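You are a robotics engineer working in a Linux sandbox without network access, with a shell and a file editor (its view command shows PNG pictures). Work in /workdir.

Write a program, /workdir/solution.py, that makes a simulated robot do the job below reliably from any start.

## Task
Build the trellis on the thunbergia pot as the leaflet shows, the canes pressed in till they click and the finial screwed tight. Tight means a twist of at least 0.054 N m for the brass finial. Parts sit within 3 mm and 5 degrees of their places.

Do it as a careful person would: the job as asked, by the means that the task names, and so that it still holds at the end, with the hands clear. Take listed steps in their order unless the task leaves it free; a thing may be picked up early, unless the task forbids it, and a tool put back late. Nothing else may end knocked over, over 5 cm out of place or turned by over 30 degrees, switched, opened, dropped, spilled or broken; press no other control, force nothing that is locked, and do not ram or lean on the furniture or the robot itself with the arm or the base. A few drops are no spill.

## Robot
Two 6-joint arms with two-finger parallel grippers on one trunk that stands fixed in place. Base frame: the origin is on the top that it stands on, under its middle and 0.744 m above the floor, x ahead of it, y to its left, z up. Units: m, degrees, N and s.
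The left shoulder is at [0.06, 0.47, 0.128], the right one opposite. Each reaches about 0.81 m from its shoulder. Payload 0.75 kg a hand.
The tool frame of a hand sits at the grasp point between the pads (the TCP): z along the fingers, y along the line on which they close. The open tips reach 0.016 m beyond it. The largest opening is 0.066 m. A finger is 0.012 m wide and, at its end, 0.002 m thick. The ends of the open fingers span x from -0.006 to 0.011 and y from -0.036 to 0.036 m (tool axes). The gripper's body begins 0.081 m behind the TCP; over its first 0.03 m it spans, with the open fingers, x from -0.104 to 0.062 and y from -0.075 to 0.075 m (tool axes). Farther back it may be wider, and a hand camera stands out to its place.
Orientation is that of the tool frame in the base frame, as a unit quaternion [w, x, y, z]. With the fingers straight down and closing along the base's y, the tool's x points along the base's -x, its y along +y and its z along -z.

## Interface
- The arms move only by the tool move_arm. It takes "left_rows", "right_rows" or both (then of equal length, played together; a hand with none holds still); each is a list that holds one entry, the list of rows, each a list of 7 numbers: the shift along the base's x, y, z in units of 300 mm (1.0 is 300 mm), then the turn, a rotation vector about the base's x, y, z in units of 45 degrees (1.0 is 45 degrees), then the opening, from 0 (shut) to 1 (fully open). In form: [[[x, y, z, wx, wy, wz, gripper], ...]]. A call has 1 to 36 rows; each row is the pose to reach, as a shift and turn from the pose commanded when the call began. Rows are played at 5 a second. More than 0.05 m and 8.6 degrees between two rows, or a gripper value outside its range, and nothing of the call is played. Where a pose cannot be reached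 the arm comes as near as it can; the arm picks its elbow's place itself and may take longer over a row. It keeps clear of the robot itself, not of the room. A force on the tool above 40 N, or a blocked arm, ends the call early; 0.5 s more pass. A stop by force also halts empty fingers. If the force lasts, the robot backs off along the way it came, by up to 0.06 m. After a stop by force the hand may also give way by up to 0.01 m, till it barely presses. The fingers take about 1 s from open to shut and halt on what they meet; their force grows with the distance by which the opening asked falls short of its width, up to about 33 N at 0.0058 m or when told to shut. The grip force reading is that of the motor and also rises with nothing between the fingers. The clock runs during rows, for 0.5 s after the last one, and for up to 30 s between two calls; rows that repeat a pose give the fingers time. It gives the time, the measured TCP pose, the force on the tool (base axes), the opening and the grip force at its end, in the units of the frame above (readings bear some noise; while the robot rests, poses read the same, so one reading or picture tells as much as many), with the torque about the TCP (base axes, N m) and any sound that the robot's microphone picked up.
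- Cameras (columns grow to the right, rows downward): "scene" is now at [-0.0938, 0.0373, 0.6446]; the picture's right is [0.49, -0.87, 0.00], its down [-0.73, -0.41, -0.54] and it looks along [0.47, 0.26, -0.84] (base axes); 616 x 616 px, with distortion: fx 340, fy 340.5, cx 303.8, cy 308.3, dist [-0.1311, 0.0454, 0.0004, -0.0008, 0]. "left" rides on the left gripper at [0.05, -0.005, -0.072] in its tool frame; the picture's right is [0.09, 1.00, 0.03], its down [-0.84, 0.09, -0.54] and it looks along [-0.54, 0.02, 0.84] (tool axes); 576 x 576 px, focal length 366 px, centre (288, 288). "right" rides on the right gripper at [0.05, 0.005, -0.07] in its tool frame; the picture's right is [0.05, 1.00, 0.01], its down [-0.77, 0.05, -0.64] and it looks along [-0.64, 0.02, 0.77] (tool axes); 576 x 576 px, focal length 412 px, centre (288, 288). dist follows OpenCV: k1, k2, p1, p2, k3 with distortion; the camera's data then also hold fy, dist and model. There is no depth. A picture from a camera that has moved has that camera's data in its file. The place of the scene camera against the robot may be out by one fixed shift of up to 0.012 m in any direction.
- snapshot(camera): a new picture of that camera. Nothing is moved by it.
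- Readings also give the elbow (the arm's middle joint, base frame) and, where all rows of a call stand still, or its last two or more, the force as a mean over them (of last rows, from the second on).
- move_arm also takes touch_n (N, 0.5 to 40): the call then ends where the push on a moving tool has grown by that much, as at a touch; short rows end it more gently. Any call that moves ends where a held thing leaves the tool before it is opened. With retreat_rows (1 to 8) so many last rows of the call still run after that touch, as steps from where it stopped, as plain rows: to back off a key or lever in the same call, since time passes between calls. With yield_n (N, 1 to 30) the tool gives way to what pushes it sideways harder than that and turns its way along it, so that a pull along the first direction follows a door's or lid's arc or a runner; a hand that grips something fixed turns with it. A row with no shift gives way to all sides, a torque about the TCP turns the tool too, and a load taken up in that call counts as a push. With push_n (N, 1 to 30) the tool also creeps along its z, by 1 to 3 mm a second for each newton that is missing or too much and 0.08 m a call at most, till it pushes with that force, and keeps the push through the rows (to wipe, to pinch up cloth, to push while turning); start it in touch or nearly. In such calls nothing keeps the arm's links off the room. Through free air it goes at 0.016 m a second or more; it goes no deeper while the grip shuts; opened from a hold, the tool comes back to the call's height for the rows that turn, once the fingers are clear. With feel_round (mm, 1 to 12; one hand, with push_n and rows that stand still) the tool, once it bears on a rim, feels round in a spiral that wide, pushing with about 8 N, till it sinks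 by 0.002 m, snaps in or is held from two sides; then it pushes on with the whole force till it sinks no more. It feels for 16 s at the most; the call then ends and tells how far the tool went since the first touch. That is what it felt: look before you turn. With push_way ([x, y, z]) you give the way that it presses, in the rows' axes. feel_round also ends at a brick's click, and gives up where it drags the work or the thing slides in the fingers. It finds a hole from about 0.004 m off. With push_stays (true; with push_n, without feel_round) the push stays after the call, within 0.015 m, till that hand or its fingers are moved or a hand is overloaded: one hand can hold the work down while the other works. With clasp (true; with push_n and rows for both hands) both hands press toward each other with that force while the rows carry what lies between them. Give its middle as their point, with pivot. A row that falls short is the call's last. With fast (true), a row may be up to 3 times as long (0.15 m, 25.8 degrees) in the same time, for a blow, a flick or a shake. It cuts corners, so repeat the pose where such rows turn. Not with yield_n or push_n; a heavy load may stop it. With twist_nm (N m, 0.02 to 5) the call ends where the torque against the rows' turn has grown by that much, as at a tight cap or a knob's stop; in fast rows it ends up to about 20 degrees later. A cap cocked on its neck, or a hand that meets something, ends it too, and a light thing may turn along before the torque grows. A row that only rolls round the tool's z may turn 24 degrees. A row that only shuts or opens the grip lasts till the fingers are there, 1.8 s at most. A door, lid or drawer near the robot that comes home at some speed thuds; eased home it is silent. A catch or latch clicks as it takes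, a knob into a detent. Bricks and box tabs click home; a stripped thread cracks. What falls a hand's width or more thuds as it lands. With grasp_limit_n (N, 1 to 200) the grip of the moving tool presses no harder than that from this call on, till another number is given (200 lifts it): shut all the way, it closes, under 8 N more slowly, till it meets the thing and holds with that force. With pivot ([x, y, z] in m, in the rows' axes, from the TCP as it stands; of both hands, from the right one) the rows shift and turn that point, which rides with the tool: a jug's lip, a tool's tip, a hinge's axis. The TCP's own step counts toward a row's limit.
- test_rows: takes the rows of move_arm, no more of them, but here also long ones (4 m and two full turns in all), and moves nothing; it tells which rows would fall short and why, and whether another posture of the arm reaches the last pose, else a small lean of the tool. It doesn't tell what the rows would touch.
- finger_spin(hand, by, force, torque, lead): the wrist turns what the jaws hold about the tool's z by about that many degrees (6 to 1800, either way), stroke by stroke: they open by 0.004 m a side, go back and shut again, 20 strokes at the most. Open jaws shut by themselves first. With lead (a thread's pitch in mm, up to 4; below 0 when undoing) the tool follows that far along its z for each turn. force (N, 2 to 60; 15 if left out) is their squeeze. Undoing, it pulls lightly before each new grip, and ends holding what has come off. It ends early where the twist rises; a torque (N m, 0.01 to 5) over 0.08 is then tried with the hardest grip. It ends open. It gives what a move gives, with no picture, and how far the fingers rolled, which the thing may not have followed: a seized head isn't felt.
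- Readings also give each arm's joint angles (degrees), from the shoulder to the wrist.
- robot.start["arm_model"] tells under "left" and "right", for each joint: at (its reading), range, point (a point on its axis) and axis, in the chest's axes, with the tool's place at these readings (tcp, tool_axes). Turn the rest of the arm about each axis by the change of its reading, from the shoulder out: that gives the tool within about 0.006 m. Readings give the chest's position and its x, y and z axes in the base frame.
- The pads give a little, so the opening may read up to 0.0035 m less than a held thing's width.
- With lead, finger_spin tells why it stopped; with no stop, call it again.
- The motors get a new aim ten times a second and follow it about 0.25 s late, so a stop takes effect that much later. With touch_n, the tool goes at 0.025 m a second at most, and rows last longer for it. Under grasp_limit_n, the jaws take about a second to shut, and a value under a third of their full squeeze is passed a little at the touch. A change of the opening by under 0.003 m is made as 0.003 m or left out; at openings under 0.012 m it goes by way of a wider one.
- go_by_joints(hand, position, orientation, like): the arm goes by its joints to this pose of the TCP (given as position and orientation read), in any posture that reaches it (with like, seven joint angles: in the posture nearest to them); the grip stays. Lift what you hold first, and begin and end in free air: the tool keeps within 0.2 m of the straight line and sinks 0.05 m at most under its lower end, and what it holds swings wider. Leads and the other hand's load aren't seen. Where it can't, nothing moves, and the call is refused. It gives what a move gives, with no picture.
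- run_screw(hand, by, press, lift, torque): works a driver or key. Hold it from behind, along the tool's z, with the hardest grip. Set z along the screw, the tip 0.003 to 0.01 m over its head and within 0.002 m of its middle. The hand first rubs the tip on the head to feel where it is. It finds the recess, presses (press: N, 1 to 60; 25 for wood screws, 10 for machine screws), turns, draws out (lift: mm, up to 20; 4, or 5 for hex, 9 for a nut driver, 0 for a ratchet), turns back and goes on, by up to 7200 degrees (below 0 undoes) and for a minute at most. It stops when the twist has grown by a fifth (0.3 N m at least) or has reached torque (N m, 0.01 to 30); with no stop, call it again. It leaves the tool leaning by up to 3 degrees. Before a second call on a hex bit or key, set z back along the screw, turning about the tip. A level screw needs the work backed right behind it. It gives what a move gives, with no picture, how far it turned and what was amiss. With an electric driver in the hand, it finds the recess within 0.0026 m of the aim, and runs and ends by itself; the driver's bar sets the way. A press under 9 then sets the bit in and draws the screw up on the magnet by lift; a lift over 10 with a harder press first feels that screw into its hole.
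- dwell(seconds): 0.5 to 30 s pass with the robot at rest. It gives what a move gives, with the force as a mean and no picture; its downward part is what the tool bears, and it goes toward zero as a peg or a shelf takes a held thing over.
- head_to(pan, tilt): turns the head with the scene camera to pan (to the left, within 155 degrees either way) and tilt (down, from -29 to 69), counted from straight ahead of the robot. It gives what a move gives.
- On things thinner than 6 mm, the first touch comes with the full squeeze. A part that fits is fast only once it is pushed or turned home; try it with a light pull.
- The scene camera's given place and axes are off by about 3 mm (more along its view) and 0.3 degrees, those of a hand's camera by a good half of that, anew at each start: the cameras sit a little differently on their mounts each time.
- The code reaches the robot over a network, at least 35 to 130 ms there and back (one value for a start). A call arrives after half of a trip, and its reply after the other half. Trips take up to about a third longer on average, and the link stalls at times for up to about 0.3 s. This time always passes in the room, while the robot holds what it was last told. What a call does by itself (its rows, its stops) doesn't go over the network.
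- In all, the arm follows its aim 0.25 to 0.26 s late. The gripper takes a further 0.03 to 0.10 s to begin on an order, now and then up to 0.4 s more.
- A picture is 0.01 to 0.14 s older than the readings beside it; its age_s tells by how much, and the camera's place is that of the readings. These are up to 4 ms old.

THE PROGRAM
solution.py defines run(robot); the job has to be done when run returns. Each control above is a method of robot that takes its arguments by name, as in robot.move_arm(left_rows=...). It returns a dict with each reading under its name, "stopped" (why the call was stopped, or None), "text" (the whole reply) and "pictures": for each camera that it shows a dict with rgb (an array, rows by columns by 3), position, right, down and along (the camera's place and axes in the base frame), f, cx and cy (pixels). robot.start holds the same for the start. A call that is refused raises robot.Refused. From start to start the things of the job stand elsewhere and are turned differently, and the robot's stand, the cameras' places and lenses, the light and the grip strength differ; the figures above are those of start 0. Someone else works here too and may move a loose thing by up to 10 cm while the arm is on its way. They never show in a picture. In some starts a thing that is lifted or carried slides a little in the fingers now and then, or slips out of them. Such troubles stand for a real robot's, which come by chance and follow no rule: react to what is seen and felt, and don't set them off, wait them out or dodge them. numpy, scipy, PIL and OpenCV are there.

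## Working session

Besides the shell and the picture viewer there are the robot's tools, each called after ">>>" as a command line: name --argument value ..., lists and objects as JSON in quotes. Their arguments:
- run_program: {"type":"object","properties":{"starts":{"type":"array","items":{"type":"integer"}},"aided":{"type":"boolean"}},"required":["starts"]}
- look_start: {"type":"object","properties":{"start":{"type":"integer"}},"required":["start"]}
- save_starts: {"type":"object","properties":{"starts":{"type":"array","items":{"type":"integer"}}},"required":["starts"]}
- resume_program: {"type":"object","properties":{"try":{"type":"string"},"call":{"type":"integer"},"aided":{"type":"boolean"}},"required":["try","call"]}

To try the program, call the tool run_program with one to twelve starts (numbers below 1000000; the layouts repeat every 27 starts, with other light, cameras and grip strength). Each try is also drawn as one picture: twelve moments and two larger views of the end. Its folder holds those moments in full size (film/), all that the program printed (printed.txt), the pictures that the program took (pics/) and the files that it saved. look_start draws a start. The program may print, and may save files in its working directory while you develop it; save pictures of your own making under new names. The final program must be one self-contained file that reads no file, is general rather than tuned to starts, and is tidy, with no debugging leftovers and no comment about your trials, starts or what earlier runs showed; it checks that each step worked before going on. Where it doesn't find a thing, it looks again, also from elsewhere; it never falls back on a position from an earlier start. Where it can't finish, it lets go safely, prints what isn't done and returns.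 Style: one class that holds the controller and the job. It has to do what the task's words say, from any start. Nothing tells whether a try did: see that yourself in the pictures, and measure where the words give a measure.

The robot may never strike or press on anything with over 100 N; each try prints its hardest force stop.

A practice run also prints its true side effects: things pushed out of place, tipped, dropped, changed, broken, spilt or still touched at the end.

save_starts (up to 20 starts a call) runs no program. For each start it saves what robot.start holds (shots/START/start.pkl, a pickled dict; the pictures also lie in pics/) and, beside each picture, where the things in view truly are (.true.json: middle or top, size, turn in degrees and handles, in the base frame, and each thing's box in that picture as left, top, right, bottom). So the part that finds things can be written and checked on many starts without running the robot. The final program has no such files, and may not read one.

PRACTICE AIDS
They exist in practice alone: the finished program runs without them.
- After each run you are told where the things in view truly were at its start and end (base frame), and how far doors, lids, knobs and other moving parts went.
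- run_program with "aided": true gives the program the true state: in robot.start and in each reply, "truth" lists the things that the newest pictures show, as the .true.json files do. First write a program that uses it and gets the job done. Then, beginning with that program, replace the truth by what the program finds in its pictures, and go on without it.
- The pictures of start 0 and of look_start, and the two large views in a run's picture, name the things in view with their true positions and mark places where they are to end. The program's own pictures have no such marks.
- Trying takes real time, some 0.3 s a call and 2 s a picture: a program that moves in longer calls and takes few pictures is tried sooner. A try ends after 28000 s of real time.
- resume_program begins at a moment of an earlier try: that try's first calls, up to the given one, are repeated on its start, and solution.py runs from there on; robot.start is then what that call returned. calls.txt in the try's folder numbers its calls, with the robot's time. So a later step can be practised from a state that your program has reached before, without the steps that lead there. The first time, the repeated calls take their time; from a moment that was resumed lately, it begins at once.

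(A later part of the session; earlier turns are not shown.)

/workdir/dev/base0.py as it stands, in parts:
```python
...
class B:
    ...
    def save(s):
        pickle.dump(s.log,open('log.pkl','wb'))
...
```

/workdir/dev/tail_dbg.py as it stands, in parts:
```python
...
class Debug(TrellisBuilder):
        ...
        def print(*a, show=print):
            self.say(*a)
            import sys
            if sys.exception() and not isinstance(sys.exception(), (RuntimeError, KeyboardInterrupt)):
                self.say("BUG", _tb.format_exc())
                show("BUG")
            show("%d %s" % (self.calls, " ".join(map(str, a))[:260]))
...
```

>>> run_program --starts '[27000,27001,27005,27007,27010,27011,27012,27013,27015,27020,27025,27026]' --aided false

```text
start 27000: the program ran to its end; ended at 1184 s after 694 calls; force stops 0; side effects: none; picture: runs/045_start27000/film.png
truly, at the start (base frame, m): thunbergia pot middle [0.242, 0.285, 0.088], turned -156.0 degrees; trellis hoop middle [0.448, 0.457, 0.012], turned -132.0 degrees; trellis crown middle [0.608, 0.329, 0.028], turned 143.0 degrees; trellis cane middle [0.125, 0.148, 0.045], turned 84.0 degrees; trellis cane middle [0.16, 0.1, 0.045], turned -147.0 degrees; trellis cane middle [0.194, 0.052, 0.045], turned 93.0 degrees; trellis cane middle [0.229, 0.005, 0.045], turned 106.0 degrees; trellis cane middle [0.078, 0.113, 0.045], turned -50.0 degrees; trellis cane middle [0.112, 0.065, 0.045], turned -164.0 degrees; trellis cane middle [0.147, 0.018, 0.045], turned 132.0 degrees; trellis cane middle [0.181, -0.03, 0.045], turned 164.0 degrees; brass finial middle [0.075, 0.318, 0.008], turned 59.0 degrees
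truly, at the end (base frame, m): thunbergia pot middle [0.237, 0.288, 0.088], turned -155.0 degrees; trellis hoop middle [0.237, 0.288, 0.157], turned -156.0 degrees; trellis crown middle [0.237, 0.288, 0.263], turned 114.0 degrees; trellis cane middle [0.175, 0.312, 0.2], turned 75.0 degrees; trellis cane middle [0.214, 0.226, 0.2], turned -121.0 degrees; trellis cane middle [0.26, 0.351, 0.11], turned -167.0 degrees; trellis cane middle [0.175, 0.311, 0.11], turned 162.0 degrees; trellis cane middle [0.261, 0.35, 0.2], turned -38.0 degrees; trellis cane middle [0.3, 0.264, 0.2], turned -125.0 degrees; trellis cane middle [0.3, 0.265, 0.11], turned 124.0 degrees; trellis cane middle [0.214, 0.226, 0.11], turned -96.0 degrees; brass finial middle [0.237, 0.288, 0.304], turned 174.0 degrees
The finial took a twist of 0.200 N m.
The trellis is built.

start 27001: the program ran to its end; ended at 1187 s after 715 calls; force stops 0; side effects: none; picture: runs/045_start27001/film.png
truly, at the start (base frame, m): thunbergia pot middle [0.241, 0.204, 0.082], turned -136.0 degrees; trellis hoop middle [0.335, 0.441, 0.007], turned 116.0 degrees; trellis crown middle [0.529, 0.362, 0.023], turned 59.0 degrees; trellis cane middle [0.039, 0.209, 0.039], turned -44.0 degrees; trellis cane middle [0.077, 0.165, 0.039], turned -36.0 degrees; trellis cane middle [0.114, 0.121, 0.039], turned -1.0 degrees; trellis cane middle [0.152, 0.077, 0.039], turned -37.0 degrees; trellis cane middle [-0.005, 0.172, 0.039], turned -107.0 degrees; trellis cane middle [0.033, 0.127, 0.039], turned -179.0 degrees; trellis cane middle [0.07, 0.083, 0.039], turned 35.0 degrees; trellis cane middle [0.108, 0.039, 0.039], turned -18.0 degrees; brass finial middle [0.143, -0.068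, 0.003], turned -106.0 degrees
truly, at the end (base frame, m): thunbergia pot middle [0.237, 0.21, 0.082], turned -142.0 degrees; trellis hoop middle [0.237, 0.21, 0.15], turned 37.0 degrees; trellis crown middle [0.237, 0.21, 0.254], turned 37.0 degrees; trellis cane middle [0.246, 0.275, 0.192], turned 39.0 degrees; trellis cane middle [0.302, 0.201, 0.192], turned -41.0 degrees; trellis cane middle [0.229, 0.145, 0.104], turned -21.0 degrees; trellis cane middle [0.172, 0.219, 0.192], turned -55.0 degrees; trellis cane middle [0.228, 0.145, 0.192], turned -132.0 degrees; trellis cane middle [0.172, 0.218, 0.104], turned 27.0 degrees; trellis cane middle [0.302, 0.202, 0.104], turned 79.0 degrees; brass finial middle [0.237, 0.21, 0.294], turned -127.0 degrees
The finial took a twist of 0.168 N m.
The trellis is built.

start 27005: the program ran to its end; ended at 1634 s after 987 calls; force stops 0; side effects: none; picture: runs/045_start27005/film.png
truly, at the start (base frame, m): thunbergia pot middle [0.273, 0.061, 0.083], turned -82.0 degrees; trellis hoop middle [0.208, 0.344, 0.006], turned -87.0 degrees; trellis crown middle [0.393, 0.347, 0.023], turned 55.0 degrees; trellis cane middle [0.122, -0.15, 0.04], turned 166.0 degrees; trellis cane middle [0.181, -0.142, 0.04], turned -25.0 degrees; trellis cane middle [0.24, -0.134, 0.04], turned 40.0 degrees; trellis cane middle [0.298, -0.126, 0.04], turned 89.0 degrees; trellis cane middle [0.13, -0.208, 0.04], turned -155.0 degrees; trellis cane middle [0.189, -0.2, 0.04], turned -50.0 degrees; trellis cane middle [0.247, -0.192, 0.04], turned -35.0 degrees; trellis cane middle [0.306, -0.185, 0.04], turned 122.0 degrees; brass finial middle [0.39, -0.187, 0.003], turned 180.0 degrees; cane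 block middle [0.214, -0.167, 0.002], turned -82.0 degrees; leaflet middle [0.615, 0.365, 0.114], turned -92.0 degrees
truly, at the end (base frame, m): thunbergia pot middle [0.275, 0.064, 0.083], turned -95.0 degrees; trellis hoop middle [0.275, 0.064, 0.153], turned 175.0 degrees; trellis crown middle [0.275, 0.064, 0.259], turned -96.0 degrees; trellis cane middle [0.232, 0.115, 0.106], turned -148.0 degrees; trellis cane middle [0.326, 0.107, 0.106], turned -88.0 degrees; trellis cane middle [0.318, 0.012, 0.196], turned 50.0 degrees; trellis cane middle [0.327, 0.107, 0.196], turned 97.0 degrees; trellis cane middle [0.233, 0.115, 0.196], turned -141.0 degrees; trellis cane middle [0.224, 0.02, 0.106], turned -1.0 degrees; trellis cane middle [0.224, 0.021, 0.196], turned 49.0 degrees; brass finial middle [0.275, 0.064, 0.3], turned -20.0 degrees; cane block middle [0.214, -0.167, 0.002], turned -83.0 degrees
Setback with the crown on the canes: the crown doesn't show where it was
The finial took a twist of 0.184 N m.
The trellis is built.

start 27007: the program ran to its end; ended at 1682 s after 1014 calls; force stops 1, the hardest at 40 N; side effects: none; picture: runs/045_start27007/film.png
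truly, at the start (base frame, m): thunbergia pot middle [0.255, 0.042, 0.084], turned -95.0 degrees; trellis hoop middle [0.022, 0.267, 0.011], turned -9.0 degrees; trellis crown middle [0.247, 0.352, 0.027], turned -10.0 degrees; trellis cane middle [0.057, -0.164, 0.043], turned 138.0 degrees; trellis cane middle [0.113, -0.156, 0.043], turned 19.0 degrees; trellis cane middle [0.169, -0.148, 0.043], turned 169.0 degrees; trellis cane middle [0.224, -0.14, 0.043], turned 44.0 degrees; trellis cane middle [0.065, -0.22, 0.043], turned -71.0 degrees; trellis cane middle [0.121, -0.212, 0.043], turned 91.0 degrees; trellis cane middle [0.177, -0.204, 0.043], turned -96.0 degrees; trellis cane middle [0.233, -0.195, 0.043], turned 133.0 degrees; brass finial middle [0.328, -0.082, 0.008], turned -56.0 degrees; leaflet middle [0.501, 0.423, 0.119], turned -92.0 degrees; cane block middle [0.145, -0.18, 0.007], turned -82.0 degrees
truly, at the end (base frame, m): thunbergia pot middle [0.306, 0.022, 0.084], turned -101.0 degrees; trellis hoop middle [0.306, 0.022, 0.15], turned -101.0 degrees; trellis crown middle [0.307, 0.023, 0.252], turned -12.0 degrees; trellis cane middle [0.271, 0.075, 0.192], turned -157.0 degrees; trellis cane middle [0.271, 0.075, 0.106], turned 50.0 degrees; trellis cane middle [0.359, 0.058, 0.106], turned 71.0 degrees; trellis cane middle [0.36, 0.058, 0.192], turned 61.0 degrees; trellis cane middle [0.342, -0.031, 0.106], turned 176.0 degrees; trellis cane middle [0.254, -0.013, 0.106], turned -102.0 degrees; trellis cane middle [0.253, -0.013, 0.192], turned 175.0 degrees; trellis cane middle [0.342, -0.031, 0.192], turned 43.0 degrees; brass finial middle [0.307, 0.023, 0.291], turned 56.0 degrees; cane block middle [0.145, -0.181, 0.007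], turned -82.0 degrees; leaflet middle [0.501, 0.423, 0.119], turned -92.0 degrees
Setback with the first cane in the pot: the pot doesn't show where it was
Setback with the third cane in the pot: the cane 2 didn't go in
Setback with the crown on the canes: the left arm was stopped: stopped in row 2 (left hand): the force on the tool passed its limit at 40 N (the readings are from after the stop); the commanded pose is now the measured one
The finial took a twist of 0.089 N m.
Setback with the finial on the crown: the finial isn't down on the crown
The finial took a twist of 0.108 N m.
The trellis is built.

start 27010: the program ran to its end; ended at 1293 s after 736 calls; force stops 0; side effects: none; picture: runs/045_start27010/film.png
truly, at the start (base frame, m): thunbergia pot middle [0.197, 0.319, 0.09], turned 143.0 degrees; trellis hoop middle [0.529, 0.431, 0.014], turned 36.0 degrees; trellis crown middle [0.409, 0.191, 0.03], turned -91.0 degrees; trellis cane middle [0.128, 0.066, 0.047], turned -61.0 degrees; trellis cane middle [0.182, 0.042, 0.047], turned 132.0 degrees; trellis cane middle [0.236, 0.018, 0.047], turned 108.0 degrees; trellis cane middle [0.289, -0.006, 0.047], turned -171.0 degrees; trellis cane middle [0.104, 0.013, 0.047], turned -173.0 degrees; trellis cane middle [0.158, -0.011, 0.047], turned -129.0 degrees; trellis cane middle [0.211, -0.035, 0.047], turned 73.0 degrees; trellis cane middle [0.265, -0.059, 0.047], turned -59.0 degrees; brass finial middle [0.35, 0.045, 0.01], turned 120.0 degrees
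truly, at the end (base frame, m): thunbergia pot middle [0.193, 0.323, 0.09], turned 144.0 degrees; trellis hoop middle [0.193, 0.323, 0.158], turned 53.0 degrees; trellis crown middle [0.193, 0.323, 0.264], turned -127.0 degrees; trellis cane middle [0.203, 0.257, 0.112], turned -178.0 degrees; trellis cane middle [0.259, 0.333, 0.112], turned 176.0 degrees; trellis cane middle [0.127, 0.313, 0.202], turned -92.0 degrees; trellis cane middle [0.127, 0.313, 0.112], turned -135.0 degrees; trellis cane middle [0.259, 0.333, 0.202], turned -138.0 degrees; trellis cane middle [0.183, 0.389, 0.202], turned 180.0 degrees; trellis cane middle [0.203, 0.257, 0.202], turned -2.0 degrees; brass finial middle [0.193, 0.323, 0.305], turned 103.0 degrees
Setback with the finial on the crown: the finial doesn't show where it was
The finial took a twist of 0.213 N m.
The trellis is built.

start 27011: the program ran to its end; ended at 1174 s after 686 calls; force stops 0; side effects: none; picture: runs/045_start27011/film.png
truly, at the start (base frame, m): thunbergia pot middle [0.257, 0.209, 0.083], turned 31.0 degrees; trellis hoop middle [0.3, 0.449, 0.01], turned -46.0 degrees; trellis crown middle [0.55, 0.256, 0.026], turned 117.0 degrees; trellis cane middle [0.138, 0.09, 0.042], turned 67.0 degrees; trellis cane middle [0.175, 0.047, 0.042], turned -116.0 degrees; trellis cane middle [0.213, 0.005, 0.042], turned -25.0 degrees; trellis cane middle [0.25, -0.037, 0.042], turned 29.0 degrees; trellis cane middle [0.096, 0.052, 0.042], turned 157.0 degrees; trellis cane middle [0.133, 0.01, 0.042], turned 139.0 degrees; trellis cane middle [0.17, -0.032, 0.042], turned 21.0 degrees; trellis cane middle [0.208, -0.074, 0.042], turned -67.0 degrees; brass finial middle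 [-0.108, 0.081, 0.006], turned -130.0 degrees; cane block middle [0.173, 0.008, 0.005], turned -138.0 degrees
truly, at the end (base frame, m): thunbergia pot middle [0.255, 0.213, 0.083], turned 27.0 degrees; trellis hoop middle [0.255, 0.213, 0.149], turned -63.0 degrees; trellis crown middle [0.255, 0.213, 0.251], turned 26.0 degrees; trellis cane middle [0.235, 0.152, 0.104], turned 153.0 degrees; trellis cane middle [0.315, 0.193, 0.104], turned 44.0 degrees; trellis cane middle [0.315, 0.193, 0.19], turned -28.0 degrees; trellis cane middle [0.194, 0.233, 0.19], turned -21.0 degrees; trellis cane middle [0.194, 0.232, 0.104], turned 130.0 degrees; trellis cane middle [0.274, 0.273, 0.104], turned -120.0 degrees; trellis cane middle [0.275, 0.273, 0.19], turned 90.0 degrees; trellis cane middle [0.235, 0.152, 0.19], turned -84.0 degrees; brass finial middle [0.255, 0.213, 0.29], turned 6.0 degrees
The finial took a twist of 0.108 N m.
The trellis is built.

start 27012: the program ran to its end; ended at 1512 s after 892 calls; force stops 0; side effects: none; picture: runs/045_start27012/film.png
truly, at the start (base frame, m): thunbergia pot middle [0.243, -0.014, 0.081], turned 163.0 degrees; trellis hoop middle [0.145, 0.196, 0.006], turned -20.0 degrees; trellis crown middle [0.428, 0.188, 0.022], turned -21.0 degrees; trellis cane middle [0.19, -0.13, 0.039], turned 83.0 degrees; trellis cane middle [0.242, -0.158, 0.039], turned -25.0 degrees; trellis cane middle [0.293, -0.185, 0.039], turned -1.0 degrees; trellis cane middle [0.345, -0.213, 0.039], turned 48.0 degrees; trellis cane middle [0.163, -0.181, 0.039], turned 27.0 degrees; trellis cane middle [0.214, -0.209, 0.039], turned 111.0 degrees; trellis cane middle [0.265, -0.237, 0.039], turned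 123.0 degrees; trellis cane middle [0.317, -0.264, 0.039], turned 9.0 degrees; brass finial middle [0.217, -0.276, 0.002], turned -155.0 degrees; cane block middle [0.254, -0.197, 0.001], turned -118.0 degrees
truly, at the end (base frame, m): thunbergia pot middle [0.243, -0.014, 0.081], turned 163.0 degrees; trellis hoop middle [0.243, -0.014, 0.15], turned 163.0 degrees; trellis crown middle [0.243, -0.014, 0.255], turned 163.0 degrees; trellis cane middle [0.212, 0.044, 0.193], turned 37.0 degrees; trellis cane middle [0.301, 0.017, 0.104], turned 44.0 degrees; trellis cane middle [0.275, -0.072, 0.104], turned 93.0 degrees; trellis cane middle [0.185, -0.045, 0.104], turned 61.0 degrees; trellis cane middle [0.274, -0.072, 0.193], turned 9.0 degrees; trellis cane middle [0.212, 0.044, 0.104], turned -92.0 degrees; trellis cane middle [0.185, -0.045, 0.193], turned 104.0 degrees; trellis cane middle [0.302, 0.017, 0.193], turned -53.0 degrees; brass finial middle [0.243, -0.014, 0.296], turned 147.0 degrees; cane block middle [0.253, -0.198, 0.001], turned -118.0 degrees
The finial took a twist of 0.102 N m.
The trellis is built.

start 27013: the program ran to its end; ended at 1151 s after 631 calls; force stops 0; side effects: none; picture: runs/045_start27013/film.png
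truly, at the start (base frame, m): thunbergia pot middle [0.219, 0.254, 0.088], turned 142.0 degrees; trellis hoop middle [0.412, 0.391, 0.014], turned -88.0 degrees; trellis crown middle [0.532, 0.266, 0.029], turned -138.0 degrees; trellis cane middle [0.15, 0.093, 0.046], turned -72.0 degrees; trellis cane middle [0.177, 0.043, 0.046], turned 71.0 degrees; trellis cane middle [0.204, -0.007, 0.046], turned -59.0 degrees; trellis cane middle [0.231, -0.058, 0.046], turned -105.0 degrees; trellis cane middle [0.1, 0.067, 0.046], turned -14.0 degrees; trellis cane middle [0.127, 0.016, 0.046], turned 98.0 degrees; trellis cane middle [0.153, -0.034, 0.046], turned -133.0 degrees; trellis cane middle [0.18, -0.085, 0.046], turned 52.0 degrees; brass finial middle [-0.067, 0.088, 0.01], turned -74.0 degrees
truly, at the end (base frame, m): thunbergia pot middle [0.214, 0.262, 0.088], turned 140.0 degrees; trellis hoop middle [0.214, 0.262, 0.155], turned -130.0 degrees; trellis crown middle [0.214, 0.262, 0.258], turned -131.0 degrees; trellis cane middle [0.22, 0.198, 0.109], turned -142.0 degrees; trellis cane middle [0.15, 0.257, 0.109], turned 106.0 degrees; trellis cane middle [0.278, 0.267, 0.197], turned -70.0 degrees; trellis cane middle [0.15, 0.257, 0.197], turned -81.0 degrees; trellis cane middle [0.208, 0.327, 0.109], turned 82.0 degrees; trellis cane middle [0.278, 0.268, 0.109], turned 117.0 degrees; trellis cane middle [0.209, 0.327, 0.197], turned -121.0 degrees; trellis cane middle [0.219, 0.198, 0.197], turned 72.0 degrees; brass finial middle [0.214, 0.262, 0.297], turned 21.0 degrees
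The finial took a twist of 0.125 N m.
The trellis is built.

start 27015: the program ran to its end; ended at 1276 s after 714 calls; force stops 0; side effects: none; picture: runs/045_start27015/film.png
truly, at the start (base frame, m): thunbergia pot middle [0.153, 0.061, 0.086], turned 84.0 degrees; trellis hoop middle [0.037, 0.283, 0.012], turned 96.0 degrees; trellis crown middle [0.311, 0.415, 0.028], turned 129.0 degrees; trellis cane middle [0.05, -0.143, 0.044], turned 136.0 degrees; trellis cane middle [0.105, -0.128, 0.044], turned -107.0 degrees; trellis cane middle [0.16, -0.112, 0.044], turned -158.0 degrees; trellis cane middle [0.214, -0.097, 0.044], turned -27.0 degrees; trellis cane middle [0.066, -0.198, 0.044], turned -38.0 degrees; trellis cane middle [0.12, -0.183, 0.044], turned -6.0 degrees; trellis cane middle [0.175, -0.167, 0.044], turned 151.0 degrees; trellis cane middle [0.23, -0.151, 0.044], turned -135.0 degrees; brass finial middle [0.334, -0.007, 0.008], turned 83.0 degrees; cane block middle [0.14, -0.147, 0.007], turned -74.0 degrees
truly, at the end (base frame, m): thunbergia pot middle [0.152, 0.061, 0.086], turned 78.0 degrees; trellis hoop middle [0.152, 0.061, 0.153], turned 168.0 degrees; trellis crown middle [0.152, 0.061, 0.255], turned 167.0 degrees; trellis cane middle [0.117, 0.115, 0.194], turned 108.0 degrees; trellis cane middle [0.206, 0.096, 0.194], turned -106.0 degrees; trellis cane middle [0.116, 0.114, 0.107], turned -130.0 degrees; trellis cane middle [0.206, 0.096, 0.107], turned -89.0 degrees; trellis cane middle [0.098, 0.026, 0.194], turned -144.0 degrees; trellis cane middle [0.187, 0.007, 0.194], turned -77.0 degrees; trellis cane middle [0.187, 0.007, 0.107], turned -147.0 degrees; trellis cane middle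 [0.098, 0.025, 0.107], turned -86.0 degrees; brass finial middle [0.152, 0.061, 0.295], turned 136.0 degrees; cane block middle [0.139, -0.145, 0.007], turned -75.0 degrees; leaflet middle [0.544, 0.412, 0.128], turned -90.0 degrees
The finial took a twist of 0.190 N m.
The trellis is built.

start 27020: the program ran to its end; ended at 1809 s after 1171 calls; force stops 0; side effects: none; picture: runs/045_start27020/film.png
truly, at the start (base frame, m): thunbergia pot middle [0.356, 0.092, 0.088], turned 135.0 degrees; trellis hoop middle [0.372, 0.544, 0.011], turned 141.0 degrees; trellis crown middle [0.531, 0.302, 0.028], turned 142.0 degrees; trellis cane middle [0.063, 0.183, 0.045], turned 39.0 degrees; trellis cane middle [0.108, 0.145, 0.045], turned -136.0 degrees; trellis cane middle [0.153, 0.106, 0.045], turned -140.0 degrees; trellis cane middle [0.197, 0.068, 0.045], turned 17.0 degrees; trellis cane middle [0.025, 0.139, 0.045], turned -180.0 degrees; trellis cane middle [0.07, 0.1, 0.045], turned 36.0 degrees; trellis cane middle [0.114, 0.062, 0.045], turned 5.0 degrees; trellis cane middle [0.159, 0.023, 0.045], turned 132.0 degrees; brass finial middle [-0.044, 0.064, 0.008], turned -125.0 degrees; cane block middle [0.111, 0.103, 0.006], turned -131.0 degrees
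truly, at the end (base frame, m): thunbergia pot middle [0.356, 0.093, 0.088], turned 137.0 degrees; trellis hoop middle [0.356, 0.093, 0.157], turned -44.0 degrees; trellis crown middle [0.356, 0.093, 0.263], turned 46.0 degrees; trellis cane middle [0.355, 0.159, 0.2], turned 49.0 degrees; trellis cane middle [0.422, 0.094, 0.2], turned -6.0 degrees; trellis cane middle [0.358, 0.026, 0.11], turned -60.0 degrees; trellis cane middle [0.354, 0.159, 0.11], turned -29.0 degrees; trellis cane middle [0.357, 0.026, 0.2], turned -39.0 degrees; trellis cane middle [0.289, 0.092, 0.2], turned 96.0 degrees; trellis cane middle [0.289, 0.091, 0.11], turned 99.0 degrees; trellis cane middle [0.422, 0.095, 0.11], turned 149.0 degrees; brass finial middle [0.356, 0.093, 0.304], turned 21.0 degrees
Setback with the finial on the crown: the finial didn't go in
The finial took a twist of 0.087 N m.
The trellis is built.

start 27025: the program ran to its end; ended at 1157 s after 647 calls; force stops 0; side effects: none; picture: runs/045_start27025/film.png
truly, at the start (base frame, m): thunbergia pot middle [0.209, 0.295, 0.086], turned -167.0 degrees; trellis hoop middle [0.38, 0.48, 0.011], turned 131.0 degrees; trellis crown middle [0.527, 0.332, 0.028], turned 82.0 degrees; trellis cane middle [0.051, 0.195, 0.044], turned 54.0 degrees; trellis cane middle [0.094, 0.157, 0.044], turned 0.0 degrees; trellis cane middle [0.136, 0.118, 0.044], turned -112.0 degrees; trellis cane middle [0.179, 0.079, 0.044], turned -168.0 degrees; trellis cane middle [0.012, 0.153, 0.044], turned -75.0 degrees; trellis cane middle [0.055, 0.114, 0.044], turned -170.0 degrees; trellis cane middle [0.097, 0.075, 0.044], turned 128.0 degrees; trellis cane middle [0.14, 0.036, 0.044], turned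 143.0 degrees; brass finial middle [0.142, -0.075, 0.008], turned 148.0 degrees
truly, at the end (base frame, m): thunbergia pot middle [0.208, 0.3, 0.086], turned 178.0 degrees; trellis hoop middle [0.208, 0.3, 0.154], turned 87.0 degrees; trellis crown middle [0.208, 0.3, 0.258], turned -3.0 degrees; trellis cane middle [0.256, 0.344, 0.196], turned 158.0 degrees; trellis cane middle [0.252, 0.252, 0.196], turned -2.0 degrees; trellis cane middle [0.163, 0.348, 0.108], turned -81.0 degrees; trellis cane middle [0.164, 0.348, 0.196], turned -1.0 degrees; trellis cane middle [0.16, 0.256, 0.196], turned -171.0 degrees; trellis cane middle [0.253, 0.252, 0.108], turned 98.0 degrees; trellis cane middle [0.16, 0.256, 0.108], turned -128.0 degrees; brass finial middle [0.208, 0.3, 0.298], turned 52.0 degrees
The finial took a twist of 0.203 N m.
The trellis is built.

start 27026: the program ran to its end; ended at 1072 s after 617 calls; force stops 0; side effects: none; picture: runs/045_start27026/film.png
truly, at the start (base frame, m): thunbergia pot middle [0.21, 0.322, 0.091], turned -116.0 degrees; trellis hoop middle [0.504, 0.506, 0.014], turned 39.0 degrees; trellis crown middle [0.43, 0.249, 0.031], turned 118.0 degrees; trellis cane middle [0.125, 0.104, 0.048], turned 107.0 degrees; trellis cane middle [0.161, 0.056, 0.048], turned -103.0 degrees; trellis cane middle [0.198, 0.009, 0.048], turned 20.0 degrees; trellis cane middle [0.234, -0.038, 0.048], turned -120.0 degrees; trellis cane middle [0.078, 0.067, 0.048], turned -47.0 degrees; trellis cane middle [0.114, 0.02, 0.048], turned 163.0 degrees; trellis cane middle [0.15, -0.027, 0.048], turned 157.0 degrees; trellis cane middle [0.187, -0.074, 0.048], turned 73.0 degrees; brass finial middle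 [0.337, 0.085, 0.011], turned 153.0 degrees
truly, at the end (base frame, m): thunbergia pot middle [0.208, 0.325, 0.092], turned -118.0 degrees; trellis hoop middle [0.208, 0.325, 0.161], turned -28.0 degrees; trellis crown middle [0.208, 0.325, 0.269], turned 151.0 degrees; trellis cane middle [0.228, 0.261, 0.114], turned 66.0 degrees; trellis cane middle [0.272, 0.345, 0.205], turned -42.0 degrees; trellis cane middle [0.143, 0.305, 0.114], turned 52.0 degrees; trellis cane middle [0.143, 0.306, 0.205], turned -35.0 degrees; trellis cane middle [0.188, 0.39, 0.114], turned 60.0 degrees; trellis cane middle [0.272, 0.345, 0.114], turned -165.0 degrees; trellis cane middle [0.188, 0.39, 0.205], turned -156.0 degrees; trellis cane middle [0.227, 0.261, 0.205], turned 132.0 degrees; brass finial middle [0.208, 0.325, 0.31], turned 61.0 degrees
The finial took a twist of 0.129 N m.
The trellis is built.
```

```bash
cd /workdir && ls runs | tail -15 && ls runs/045_start27007 && cat runs/045_start27007/printed.txt && ls runs/045_start27007/film && wc -l runs/045_start27007/calls.txt && md5sum solution.py
```

```text
044_start7919
044_start865003
044_start986960
045_start27000
045_start27001
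045_start27005
045_start27007
045_start27010
045_start27011
045_start27012
045_start27013
045_start27015
045_start27020
045_start27025
045_start27026
calls.txt
film
film.png
pics
printed.txt
solution.py
Setback with the first cane in the pot: the pot doesn't show where it was
Setback with the third cane in the pot: the cane 2 didn't go in
Setback with the crown on the canes: the left arm was stopped: stopped in row 2 (left hand): the force on the tool passed its limit at 40 N (the readings are from after the stop); the commanded pose is now the measured one
The finial took a twist of 0.089 N m.
Setback with the finial on the crown: the finial isn't down on the crown
The finial took a twist of 0.108 N m.
The trellis is built.
00_0s.png
01_56s.png
02_97s.png
03_182s.png
04_277s.png
05_428s.png
06_630s.png
07_752s.png
08_928s.png
09_1204s.png
10_1408s.png
11_1682s.png
1014 runs/045_start27007/calls.txt
88b44401d20a64de102249736f5f2fd4  solution.py
```

```bash
cd /workdir && for d in runs/045_*/; do echo "== $d"; cat $d/printed.txt; done
```

```text
== runs/045_start27000/
The finial took a twist of 0.200 N m.
The trellis is built.
== runs/045_start27001/
The finial took a twist of 0.168 N m.
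The trellis is built.
== runs/045_start27005/
Setback with the crown on the canes: the crown doesn't show where it was
The finial took a twist of 0.184 N m.
The trellis is built.
== runs/045_start27007/
Setback with the first cane in the pot: the pot doesn't show where it was
Setback with the third cane in the pot: the cane 2 didn't go in
Setback with the crown on the canes: the left arm was stopped: stopped in row 2 (left hand): the force on the tool passed its limit at 40 N (the readings are from after the stop); the commanded pose is now the measured one
The finial took a twist of 0.089 N m.
Setback with the finial on the crown: the finial isn't down on the crown
The finial took a twist of 0.108 N m.
The trellis is built.
== runs/045_start27010/
Setback with the finial on the crown: the finial doesn't show where it was
The finial took a twist of 0.213 N m.
The trellis is built.
== runs/045_start27011/
The finial took a twist of 0.108 N m.
The trellis is built.
== runs/045_start27012/
The finial took a twist of 0.102 N m.
The trellis is built.
== runs/045_start27013/
The finial took a twist of 0.125 N m.
The trellis is built.
== runs/045_start27015/
The finial took a twist of 0.190 N m.
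The trellis is built.
== runs/045_start27020/
Setback with the finial on the crown: the finial didn't go in
The finial took a twist of 0.087 N m.
The trellis is built.
== runs/045_start27025/
The finial took a twist of 0.203 N m.
The trellis is built.
== runs/045_start27026/
The finial took a twist of 0.129 N m.
The trellis is built.
```

```bash
cd /workdir && python3 - <<'E'
import glob
from PIL import Image, ImageDraw
ds=sorted(glob.glob('runs/045_*/'))
ims=[]
for d in ds:
    f=sorted(glob.glob(d+'film/*.png'))[-1]
    im=Image.open(f).convert('RGB'); print(f,im.size)
    im=im.resize((480,int(480*im.size[1]/im.size[0])))
    ImageDraw.Draw(im).text((4,4),d,fill=(255,0,0))
    ims.append(im)
w,h=ims[0].size
M=Image.new('RGB',(4*w,3*h))
for i,im in enumerate(ims): M.paste(im,((i%4)*w,(i//4)*h))
M.save('/tmp/ends045.png')
E
grep -n -i "stop\|limit" runs/045_start27007/calls.txt | head; sed -n 1,5p runs/045_start27007/calls.txt | cut -c1-300
```

```text
runs/045_start27000/film/11_1184s.png (640, 400)
runs/045_start27001/film/11_1187s.png (640, 400)
runs/045_start27005/film/11_1634s.png (640, 400)
runs/045_start27007/film/11_1682s.png (640, 400)
runs/045_start27010/film/11_1293s.png (640, 400)
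runs/045_start27011/film/11_1174s.png (640, 400)
runs/045_start27012/film/11_1512s.png (640, 400)
runs/045_start27013/film/11_1151s.png (640, 400)
runs/045_start27015/film/11_1276s.png (640, 400)
runs/045_start27020/film/11_1809s.png (640, 400)
runs/045_start27025/film/11_1157s.png (640, 400)
runs/045_start27026/film/11_1072s.png (640, 400)
1 14.3 s move_arm
2 18.4 s move_arm
3 18.4 s snapshot
4 33.6 s move_arm
5 33.6 s snapshot
```

View /tmp/ends045.png

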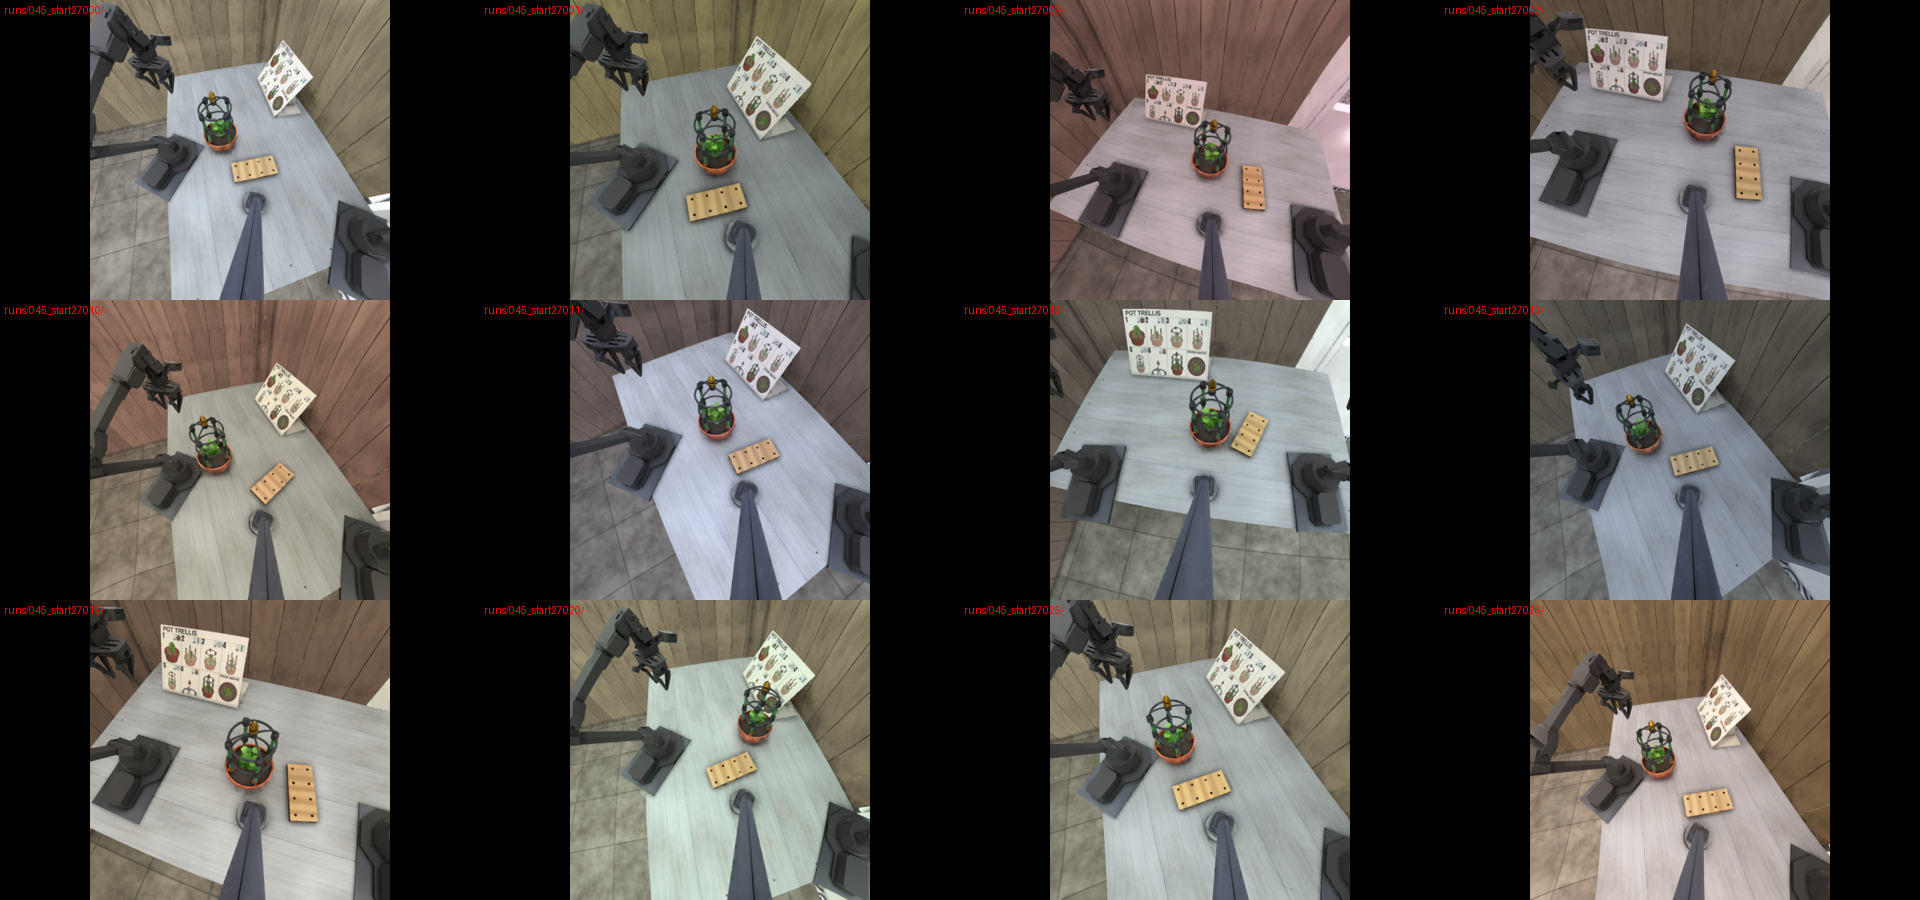

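View /workdir/runs/045_start27007/film.png

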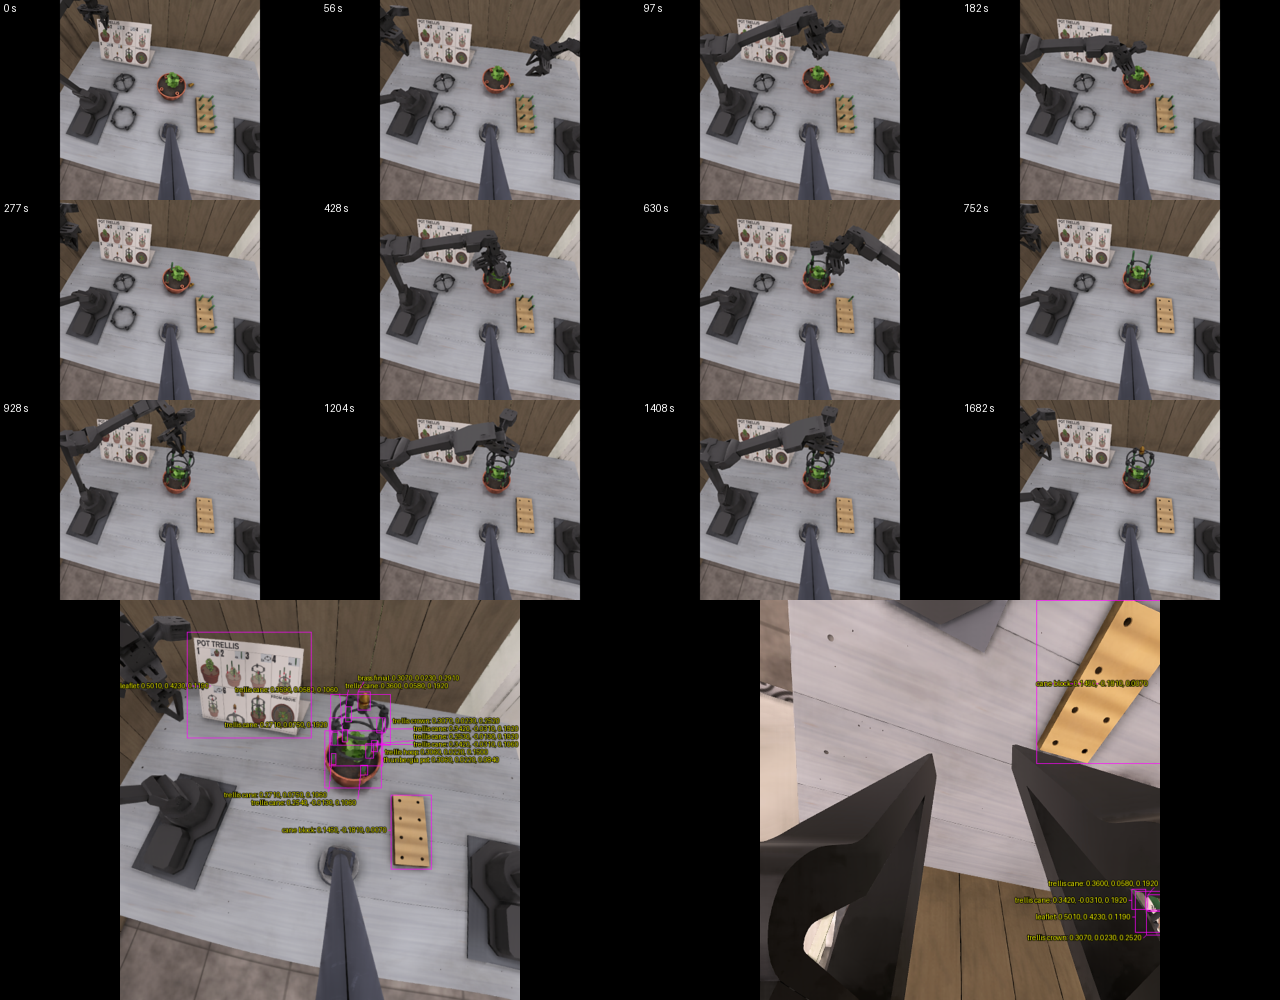

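```bash
cd /workdir && awk '$2>745 && $2<1000' runs/045_start27007/calls.txt | tr '\n' ';' | cut -c1-6000; echo; ls runs/045_start27007/pics | grep png | wc -l; ls runs/045_start27007/pics | grep png | tr '\n' ' ' | cut -c1-3000; cat $(ls runs/045_start27007/pics/*.json | tail -1) | head -40
```

```text
408 750.1 s move_arm;409 752.2 s move_arm;410 752.3 s snapshot;411 759.7 s move_arm;412 760.9 s move_arm;413 760.9 s snapshot;414 762.5 s move_arm;415 764.1 s move_arm;416 764.1 s snapshot;417 765.7 s move_arm;418 767.0 s move_arm;419 769.0 s move_arm;420 769.0 s snapshot;421 775.5 s move_arm;422 776.6 s move_arm;423 776.6 s snapshot;424 778.5 s move_arm;425 778.6 s snapshot;426 780.3 s move_arm;427 781.7 s move_arm;428 783.0 s move_arm;429 784.4 s move_arm;430 785.7 s move_arm;431 787.1 s move_arm;432 789.0 s move_arm;433 792.0 s move_arm;434 793.0 s move_arm;435 793.0 s snapshot;436 795.5 s move_arm;437 797.2 s move_arm;438 797.3 s snapshot;439 803.7 s move_arm;440 804.8 s move_arm;441 809.3 s move_arm;442 809.3 s snapshot;443 816.7 s move_arm;444 818.2 s move_arm;445 818.3 s snapshot;446 819.9 s move_arm;447 821.5 s move_arm;448 821.5 s snapshot;449 823.0 s move_arm;450 824.4 s move_arm;451 825.7 s move_arm;452 827.7 s move_arm;453 829.0 s move_arm;454 829.1 s snapshot;455 835.1 s move_arm;456 839.9 s move_arm;457 840.0 s snapshot;458 842.3 s move_arm;459 843.6 s move_arm;460 843.7 s snapshot;461 847.2 s move_arm;462 848.6 s move_arm;463 850.3 s move_arm;464 853.3 s move_arm;465 854.2 s move_arm;466 854.3 s snapshot;467 857.4 s move_arm;468 859.4 s move_arm;469 859.4 s snapshot;470 867.6 s move_arm;471 869.0 s move_arm;472 874.7 s move_arm;473 877.3 s move_arm;474 877.3 s snapshot;475 879.0 s move_arm;476 880.7 s move_arm;477 880.8 s snapshot;478 882.3 s move_arm;479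 883.7 s move_arm;480 885.0 s move_arm;481 886.4 s move_arm;482 887.7 s move_arm;483 889.3 s move_arm;484 890.6 s move_arm;485 892.0 s move_arm;486 893.8 s move_arm;487 895.7 s move_arm;488 897.5 s move_arm;489 898.8 s move_arm;490 903.8 s move_arm;491 903.8 s snapshot;492 907.0 s move_arm;493 908.3 s move_arm;494 909.5 s move_arm;495 911.0 s move_arm;496 912.4 s move_arm;497 913.7 s move_arm;498 915.5 s move_arm;499 917.4 s move_arm;500 919.4 s move_arm;501 920.8 s move_arm;502 922.1 s move_arm;503 923.5 s move_arm;504 924.5 s dwell;505 925.5 s dwell;506 926.6 s dwell;507 927.6 s dwell;508 928.7 s dwell;509 929.7 s dwell;510 931.7 s move_arm;511 937.1 s move_arm;512 937.8 s move_arm;513 937.9 s snapshot;514 941.1 s move_arm;515 942.3 s move_arm;516 943.8 s move_arm;517 945.2 s move_arm;518 946.2 s dwell;519 947.3 s dwell;520 948.3 s dwell;521 949.4 s dwell;522 950.4 s dwell;523 951.5 s dwell;524 952.8 s move_arm;525 954.6 s move_arm;526 956.5 s move_arm;527 957.6 s dwell;528 958.6 s dwell;529 959.6 s dwell;530 960.7 s dwell;531 961.7 s dwell;532 962.8 s dwell;533 964.5 s move_arm;534 965.9 s move_arm;535 966.9 s dwell;536 968.0 s dwell;537 969.0 s dwell;538 970.1 s dwell;539 971.1 s dwell;540 972.1 s dwell;541 974.1 s move_arm;542 978.9 s move_arm;543 978.9 s snapshot;544 982.6 s move_arm;545 984.0 s move_arm;546 985.3 s move_arm;547 986.9 s move_arm;548 988.2 s move_arm;549 989.6 s move_arm;550 991.4 s move_arm;551 992.4 s dwell;552 993.5 s dwell;553 994.5 s dwell;554 995.5 s dwell;555 996.6 s dwell;556 997.6 s dwell;557 999.6 s move_arm;

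143
000_left.png 000_right.png 000_scene.png 004_scene.png 007_right.png 009_right.png 012_right.png 015_scene.png 016_scene.png 019_right.png 021_right.png 024_right.png 027_scene.png 030_left.png 032_left.png 035_left.png 038_scene.png 042_left.png 047_left.png 053_left.png 057_left.png 059_left.png 065_left.png 069_left.png 071_left.png 087_left.png 092_left.png 099_left.png 1015_left.png 1028_left.png 103_left.png 1041_left.png 105_left.png 1060_left.png 1074_left.png 117_left.png 121_left.png 123_left.png 138_right.png 141_right.png 146_right.png 148_right.png 151_right.png 163_right.png 168_scene.png 169_right.png 172_right.png 174_right.png 185_right.png 189_right.png 191_right.png 205_right.png 208_right.png 213_right.png 216_right.png 219_right.png 228_right.png 231_right.png 233_right.png 250_left.png 253_left.png 257_left.png 260_left.png 264_left.png 272_left.png 275_left.png 277_left.png 281_left.png 286_left.png 288_left.png 290_left.png 296_left.png 299_left.png 301_left.png 316_right.png 319_right.png 324_right.png 326_right.png 332_right.png 339_right.png 342_right.png 348_left.png 367_right.png 370_right.png 374_right.png 376_right.png 378_right.png 384_right.png 387_right.png 389_right.png 405_right.png 408_right.png 412_right.png 414_right.png 416_right.png 422_right.png 425_right.png 428_right.png 445_left.png 448_left.png 456_scene.png 459_left.png 462_left.png 466_left.png 469_left.png 471_left.png 482_left.png 485_left.png 489_right.png 492_right.png 495_right.png 501_right.png 505_right.png 508_right.png 514_right.png 517_right.png 522_left.png 526_left.png 540_left.png 563_left.png 594_left.png 619_left.png 647_left.png 660_left.png 682_left.png 721_left.png 749_left.png 762_left.png 785_left.png 798_left.png 804_scene.png 807_left.png 810_left.png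 820_left.png 864_left.png 883_left.png 898_left.png 912_left.png 925_left.png 950_left.png 969_left.png 985_left.png 998_left.png 
{"position": [0.2231, 0.0359, 0.3271], "right": [0.2544, 0.9668, 0.0227], "down": [0.2816, -0.0965, 0.9547], "along": [0.9253, -0.2365, -0.2967], "f": 363.2, "cx": 288.0, "cy": 288.0, "age_s": 0.032}
```

```bash
cd /workdir && cmp solution.py runs/045_start27007/solution.py && echo same-as-tested; python3 -m py_compile solution.py && echo compiles; grep -n "open(\|pickle\|imwrite\|truth\|np.load\|np.save" solution.py; grep -n "^class \|^def run\|^import\|^from" solution.py; grep -n "print(" solution.py
```

```text
same-as-tested
compiles
7:from contextlib import suppress
8:from types import SimpleNamespace
10:import cv2
11:import numpy as np
12:from scipy.ndimage import map_coordinates
13:from scipy.optimize import linear_sum_assignment
14:from scipy.spatial.distance import cdist
15:from scipy.spatial.transform import Rotation
622:class TrellisBuilder:
1626:def run(robot):
1554:        print(f"The finial took a twist of {twists[-1] - np.median(idle):.3f} N m.")
1614:                print(f"Setback with {self.next_seat.title}: {setback}")
1623:        print("Not done: " + "; ".join(undone) if undone else "The trellis is built.")
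```

```bash
cd /workdir && python3 - <<'E'
from PIL import Image, ImageDraw
names=['682_left','721_left','749_left','762_left','785_left','798_left','804_scene','807_left']
M=Image.new('RGB',(4*480,2*480))
for i,n in enumerate(names):
    im=Image.open(f'runs/045_start27007/pics/{n}.png').convert('RGB').resize((480,480))
    ImageDraw.Draw(im).text((4,4),n,fill=(255,0,0))
    M.paste(im,((i%4)*480,(i//4)*480))
M.save('/tmp/stop27007.png')
names=['445_left','448_left','456_scene','459_left','462_left','466_left','471_left','482_left']
M=Image.new('RGB',(4*480,2*480))
for i,n in enumerate(names):
    im=Image.open(f'runs/045_start27007/pics/{n}.png').convert('RGB').resize((480,480))
    ImageDraw.Draw(im).text((4,4),n,fill=(255,0,0))
    M.paste(im,((i%4)*480,(i//4)*480))
M.save('/tmp/stop27007b.png')
E
awk '$2>690 && $2<765' runs/045_start27007/calls.txt | tr '\n' ';'; sed -n 1560,1627p solution.py
```

```text
376 692.1 s move_arm;377 693.0 s move_arm;378 693.1 s snapshot;379 696.3 s move_arm;380 698.5 s move_arm;381 698.5 s snapshot;382 702.3 s move_arm;383 702.3 s snapshot;384 703.9 s move_arm;385 705.4 s move_arm;386 706.8 s move_arm;387 708.1 s move_arm;388 709.3 s move_arm;389 712.3 s move_arm;390 715.2 s move_arm;391 716.2 s move_arm;392 717.1 s move_arm;393 718.1 s move_arm;394 719.0 s move_arm;395 720.6 s move_arm;396 721.9 s move_arm;397 727.1 s move_arm;398 732.7 s move_arm;399 734.7 s move_arm;400 734.7 s snapshot;401 736.3 s move_arm;402 738.1 s move_arm;403 738.1 s snapshot;404 739.4 s move_arm;405 740.9 s move_arm;406 742.5 s move_arm;407 744.4 s move_arm;408 750.1 s move_arm;409 752.2 s move_arm;410 752.3 s snapshot;411 759.7 s move_arm;412 760.9 s move_arm;413 760.9 s snapshot;414 762.5 s move_arm;415 764.1 s move_arm;416 764.1 s snapshot;            return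 readings[hand + "_torque"] @ -self.read_tool(hand)[:3, 2]

        self.renew(hand + " wander", WANDER)
        step, centre = inverse(arc[0]) @ arc[1], inverse(arc[0])[:3, 3]
        start, twists = apply(self.tool(hand), centre), []
        for _ in arc[1:]:
            self.line(hand, self.tool(hand) @ step)
            twists.append(twist(self.read))
            if twists[-1] > most - TIGHT / 2:
                twists[-1] = np.mean([twist(self.call("dwell", seconds=0.5)) for _ in range(6)])
            if twists[-1] > most or np.linalg.norm(apply(self.tool(hand), centre) - start) > 0.0035:
                break
        return twists

    def recover(self):
        """Frees the working hand, surveys the table, and takes up again what has come undone."""
        hand = self.working
        if hand:
            self.failed_aims.append(self.aim)
            if self.held(hand) and self.clicked:
                self.release(hand, self.next_seat.support, self.pose_of(self.next_seat), PERCHED)
            with suppress(RuntimeError):
                if self.held(hand):
                    self.rise(hand, 0.03)
                else:
                    wider = min(FULL_OPENING, self.read[hand + "_opening"] + RELEASE_SPARE)
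                    self.set_opening(hand, max(self.opening[hand], wider))
                    self.back_off(hand)
            self.renew(hand + " wander", WANDER)
        self.survey()
        for name, seat in (("hoop", HOOP_SEAT), ("crown", CROWN_SEAT)):
            if not self.sits(name, seat, 0.003, 0.005):
                self.done.pop(seat.title, None)

    def fill(self, seat):
        require(self.base(seat.support), f"the {seat.support} isn't found")
        step = self.set_cane if seat.part is CANE else self.set_finial if seat.part is FINIAL else self.set_ring
        self.done[seat.title], self.clicked = step(seat), False

    def build(self):
        # The arms hide much in the first picture, so what it shows only serves to get them out of the way.
        self.search("scene", make_view(self.robot.start["pictures"]["scene"]))
        for name in self.things:
            self.lose(name)
        setbacks, sure = [], False
        while len(self.done) < len(SEATS) and setbacks.count(self.next_seat.title) < ATTEMPTS:
            try:
                if not sure:
                    self.recover()
                for hand in reversed(HANDS) if len(setbacks) < 3 else ():
                    self.calibrate(hand)
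                self.fill(self.next_seat)
                sure = True
            except Exception as setback:
                print(f"Setback with {self.next_seat.title}: {setback}")
                setbacks.append(self.next_seat.title)
                sure = False
        for hand in 3 * HANDS:
            with suppress(Exception):
                if self.held(hand):
                    self.lay_down(hand)
                self.park(hand)
        undone = [seat.title for seat in SEATS if seat.title not in self.done]
        print("Not done: " + "; ".join(undone) if undone else "The trellis is built.")


def run(robot):
    TrellisBuilder(robot).build()
```

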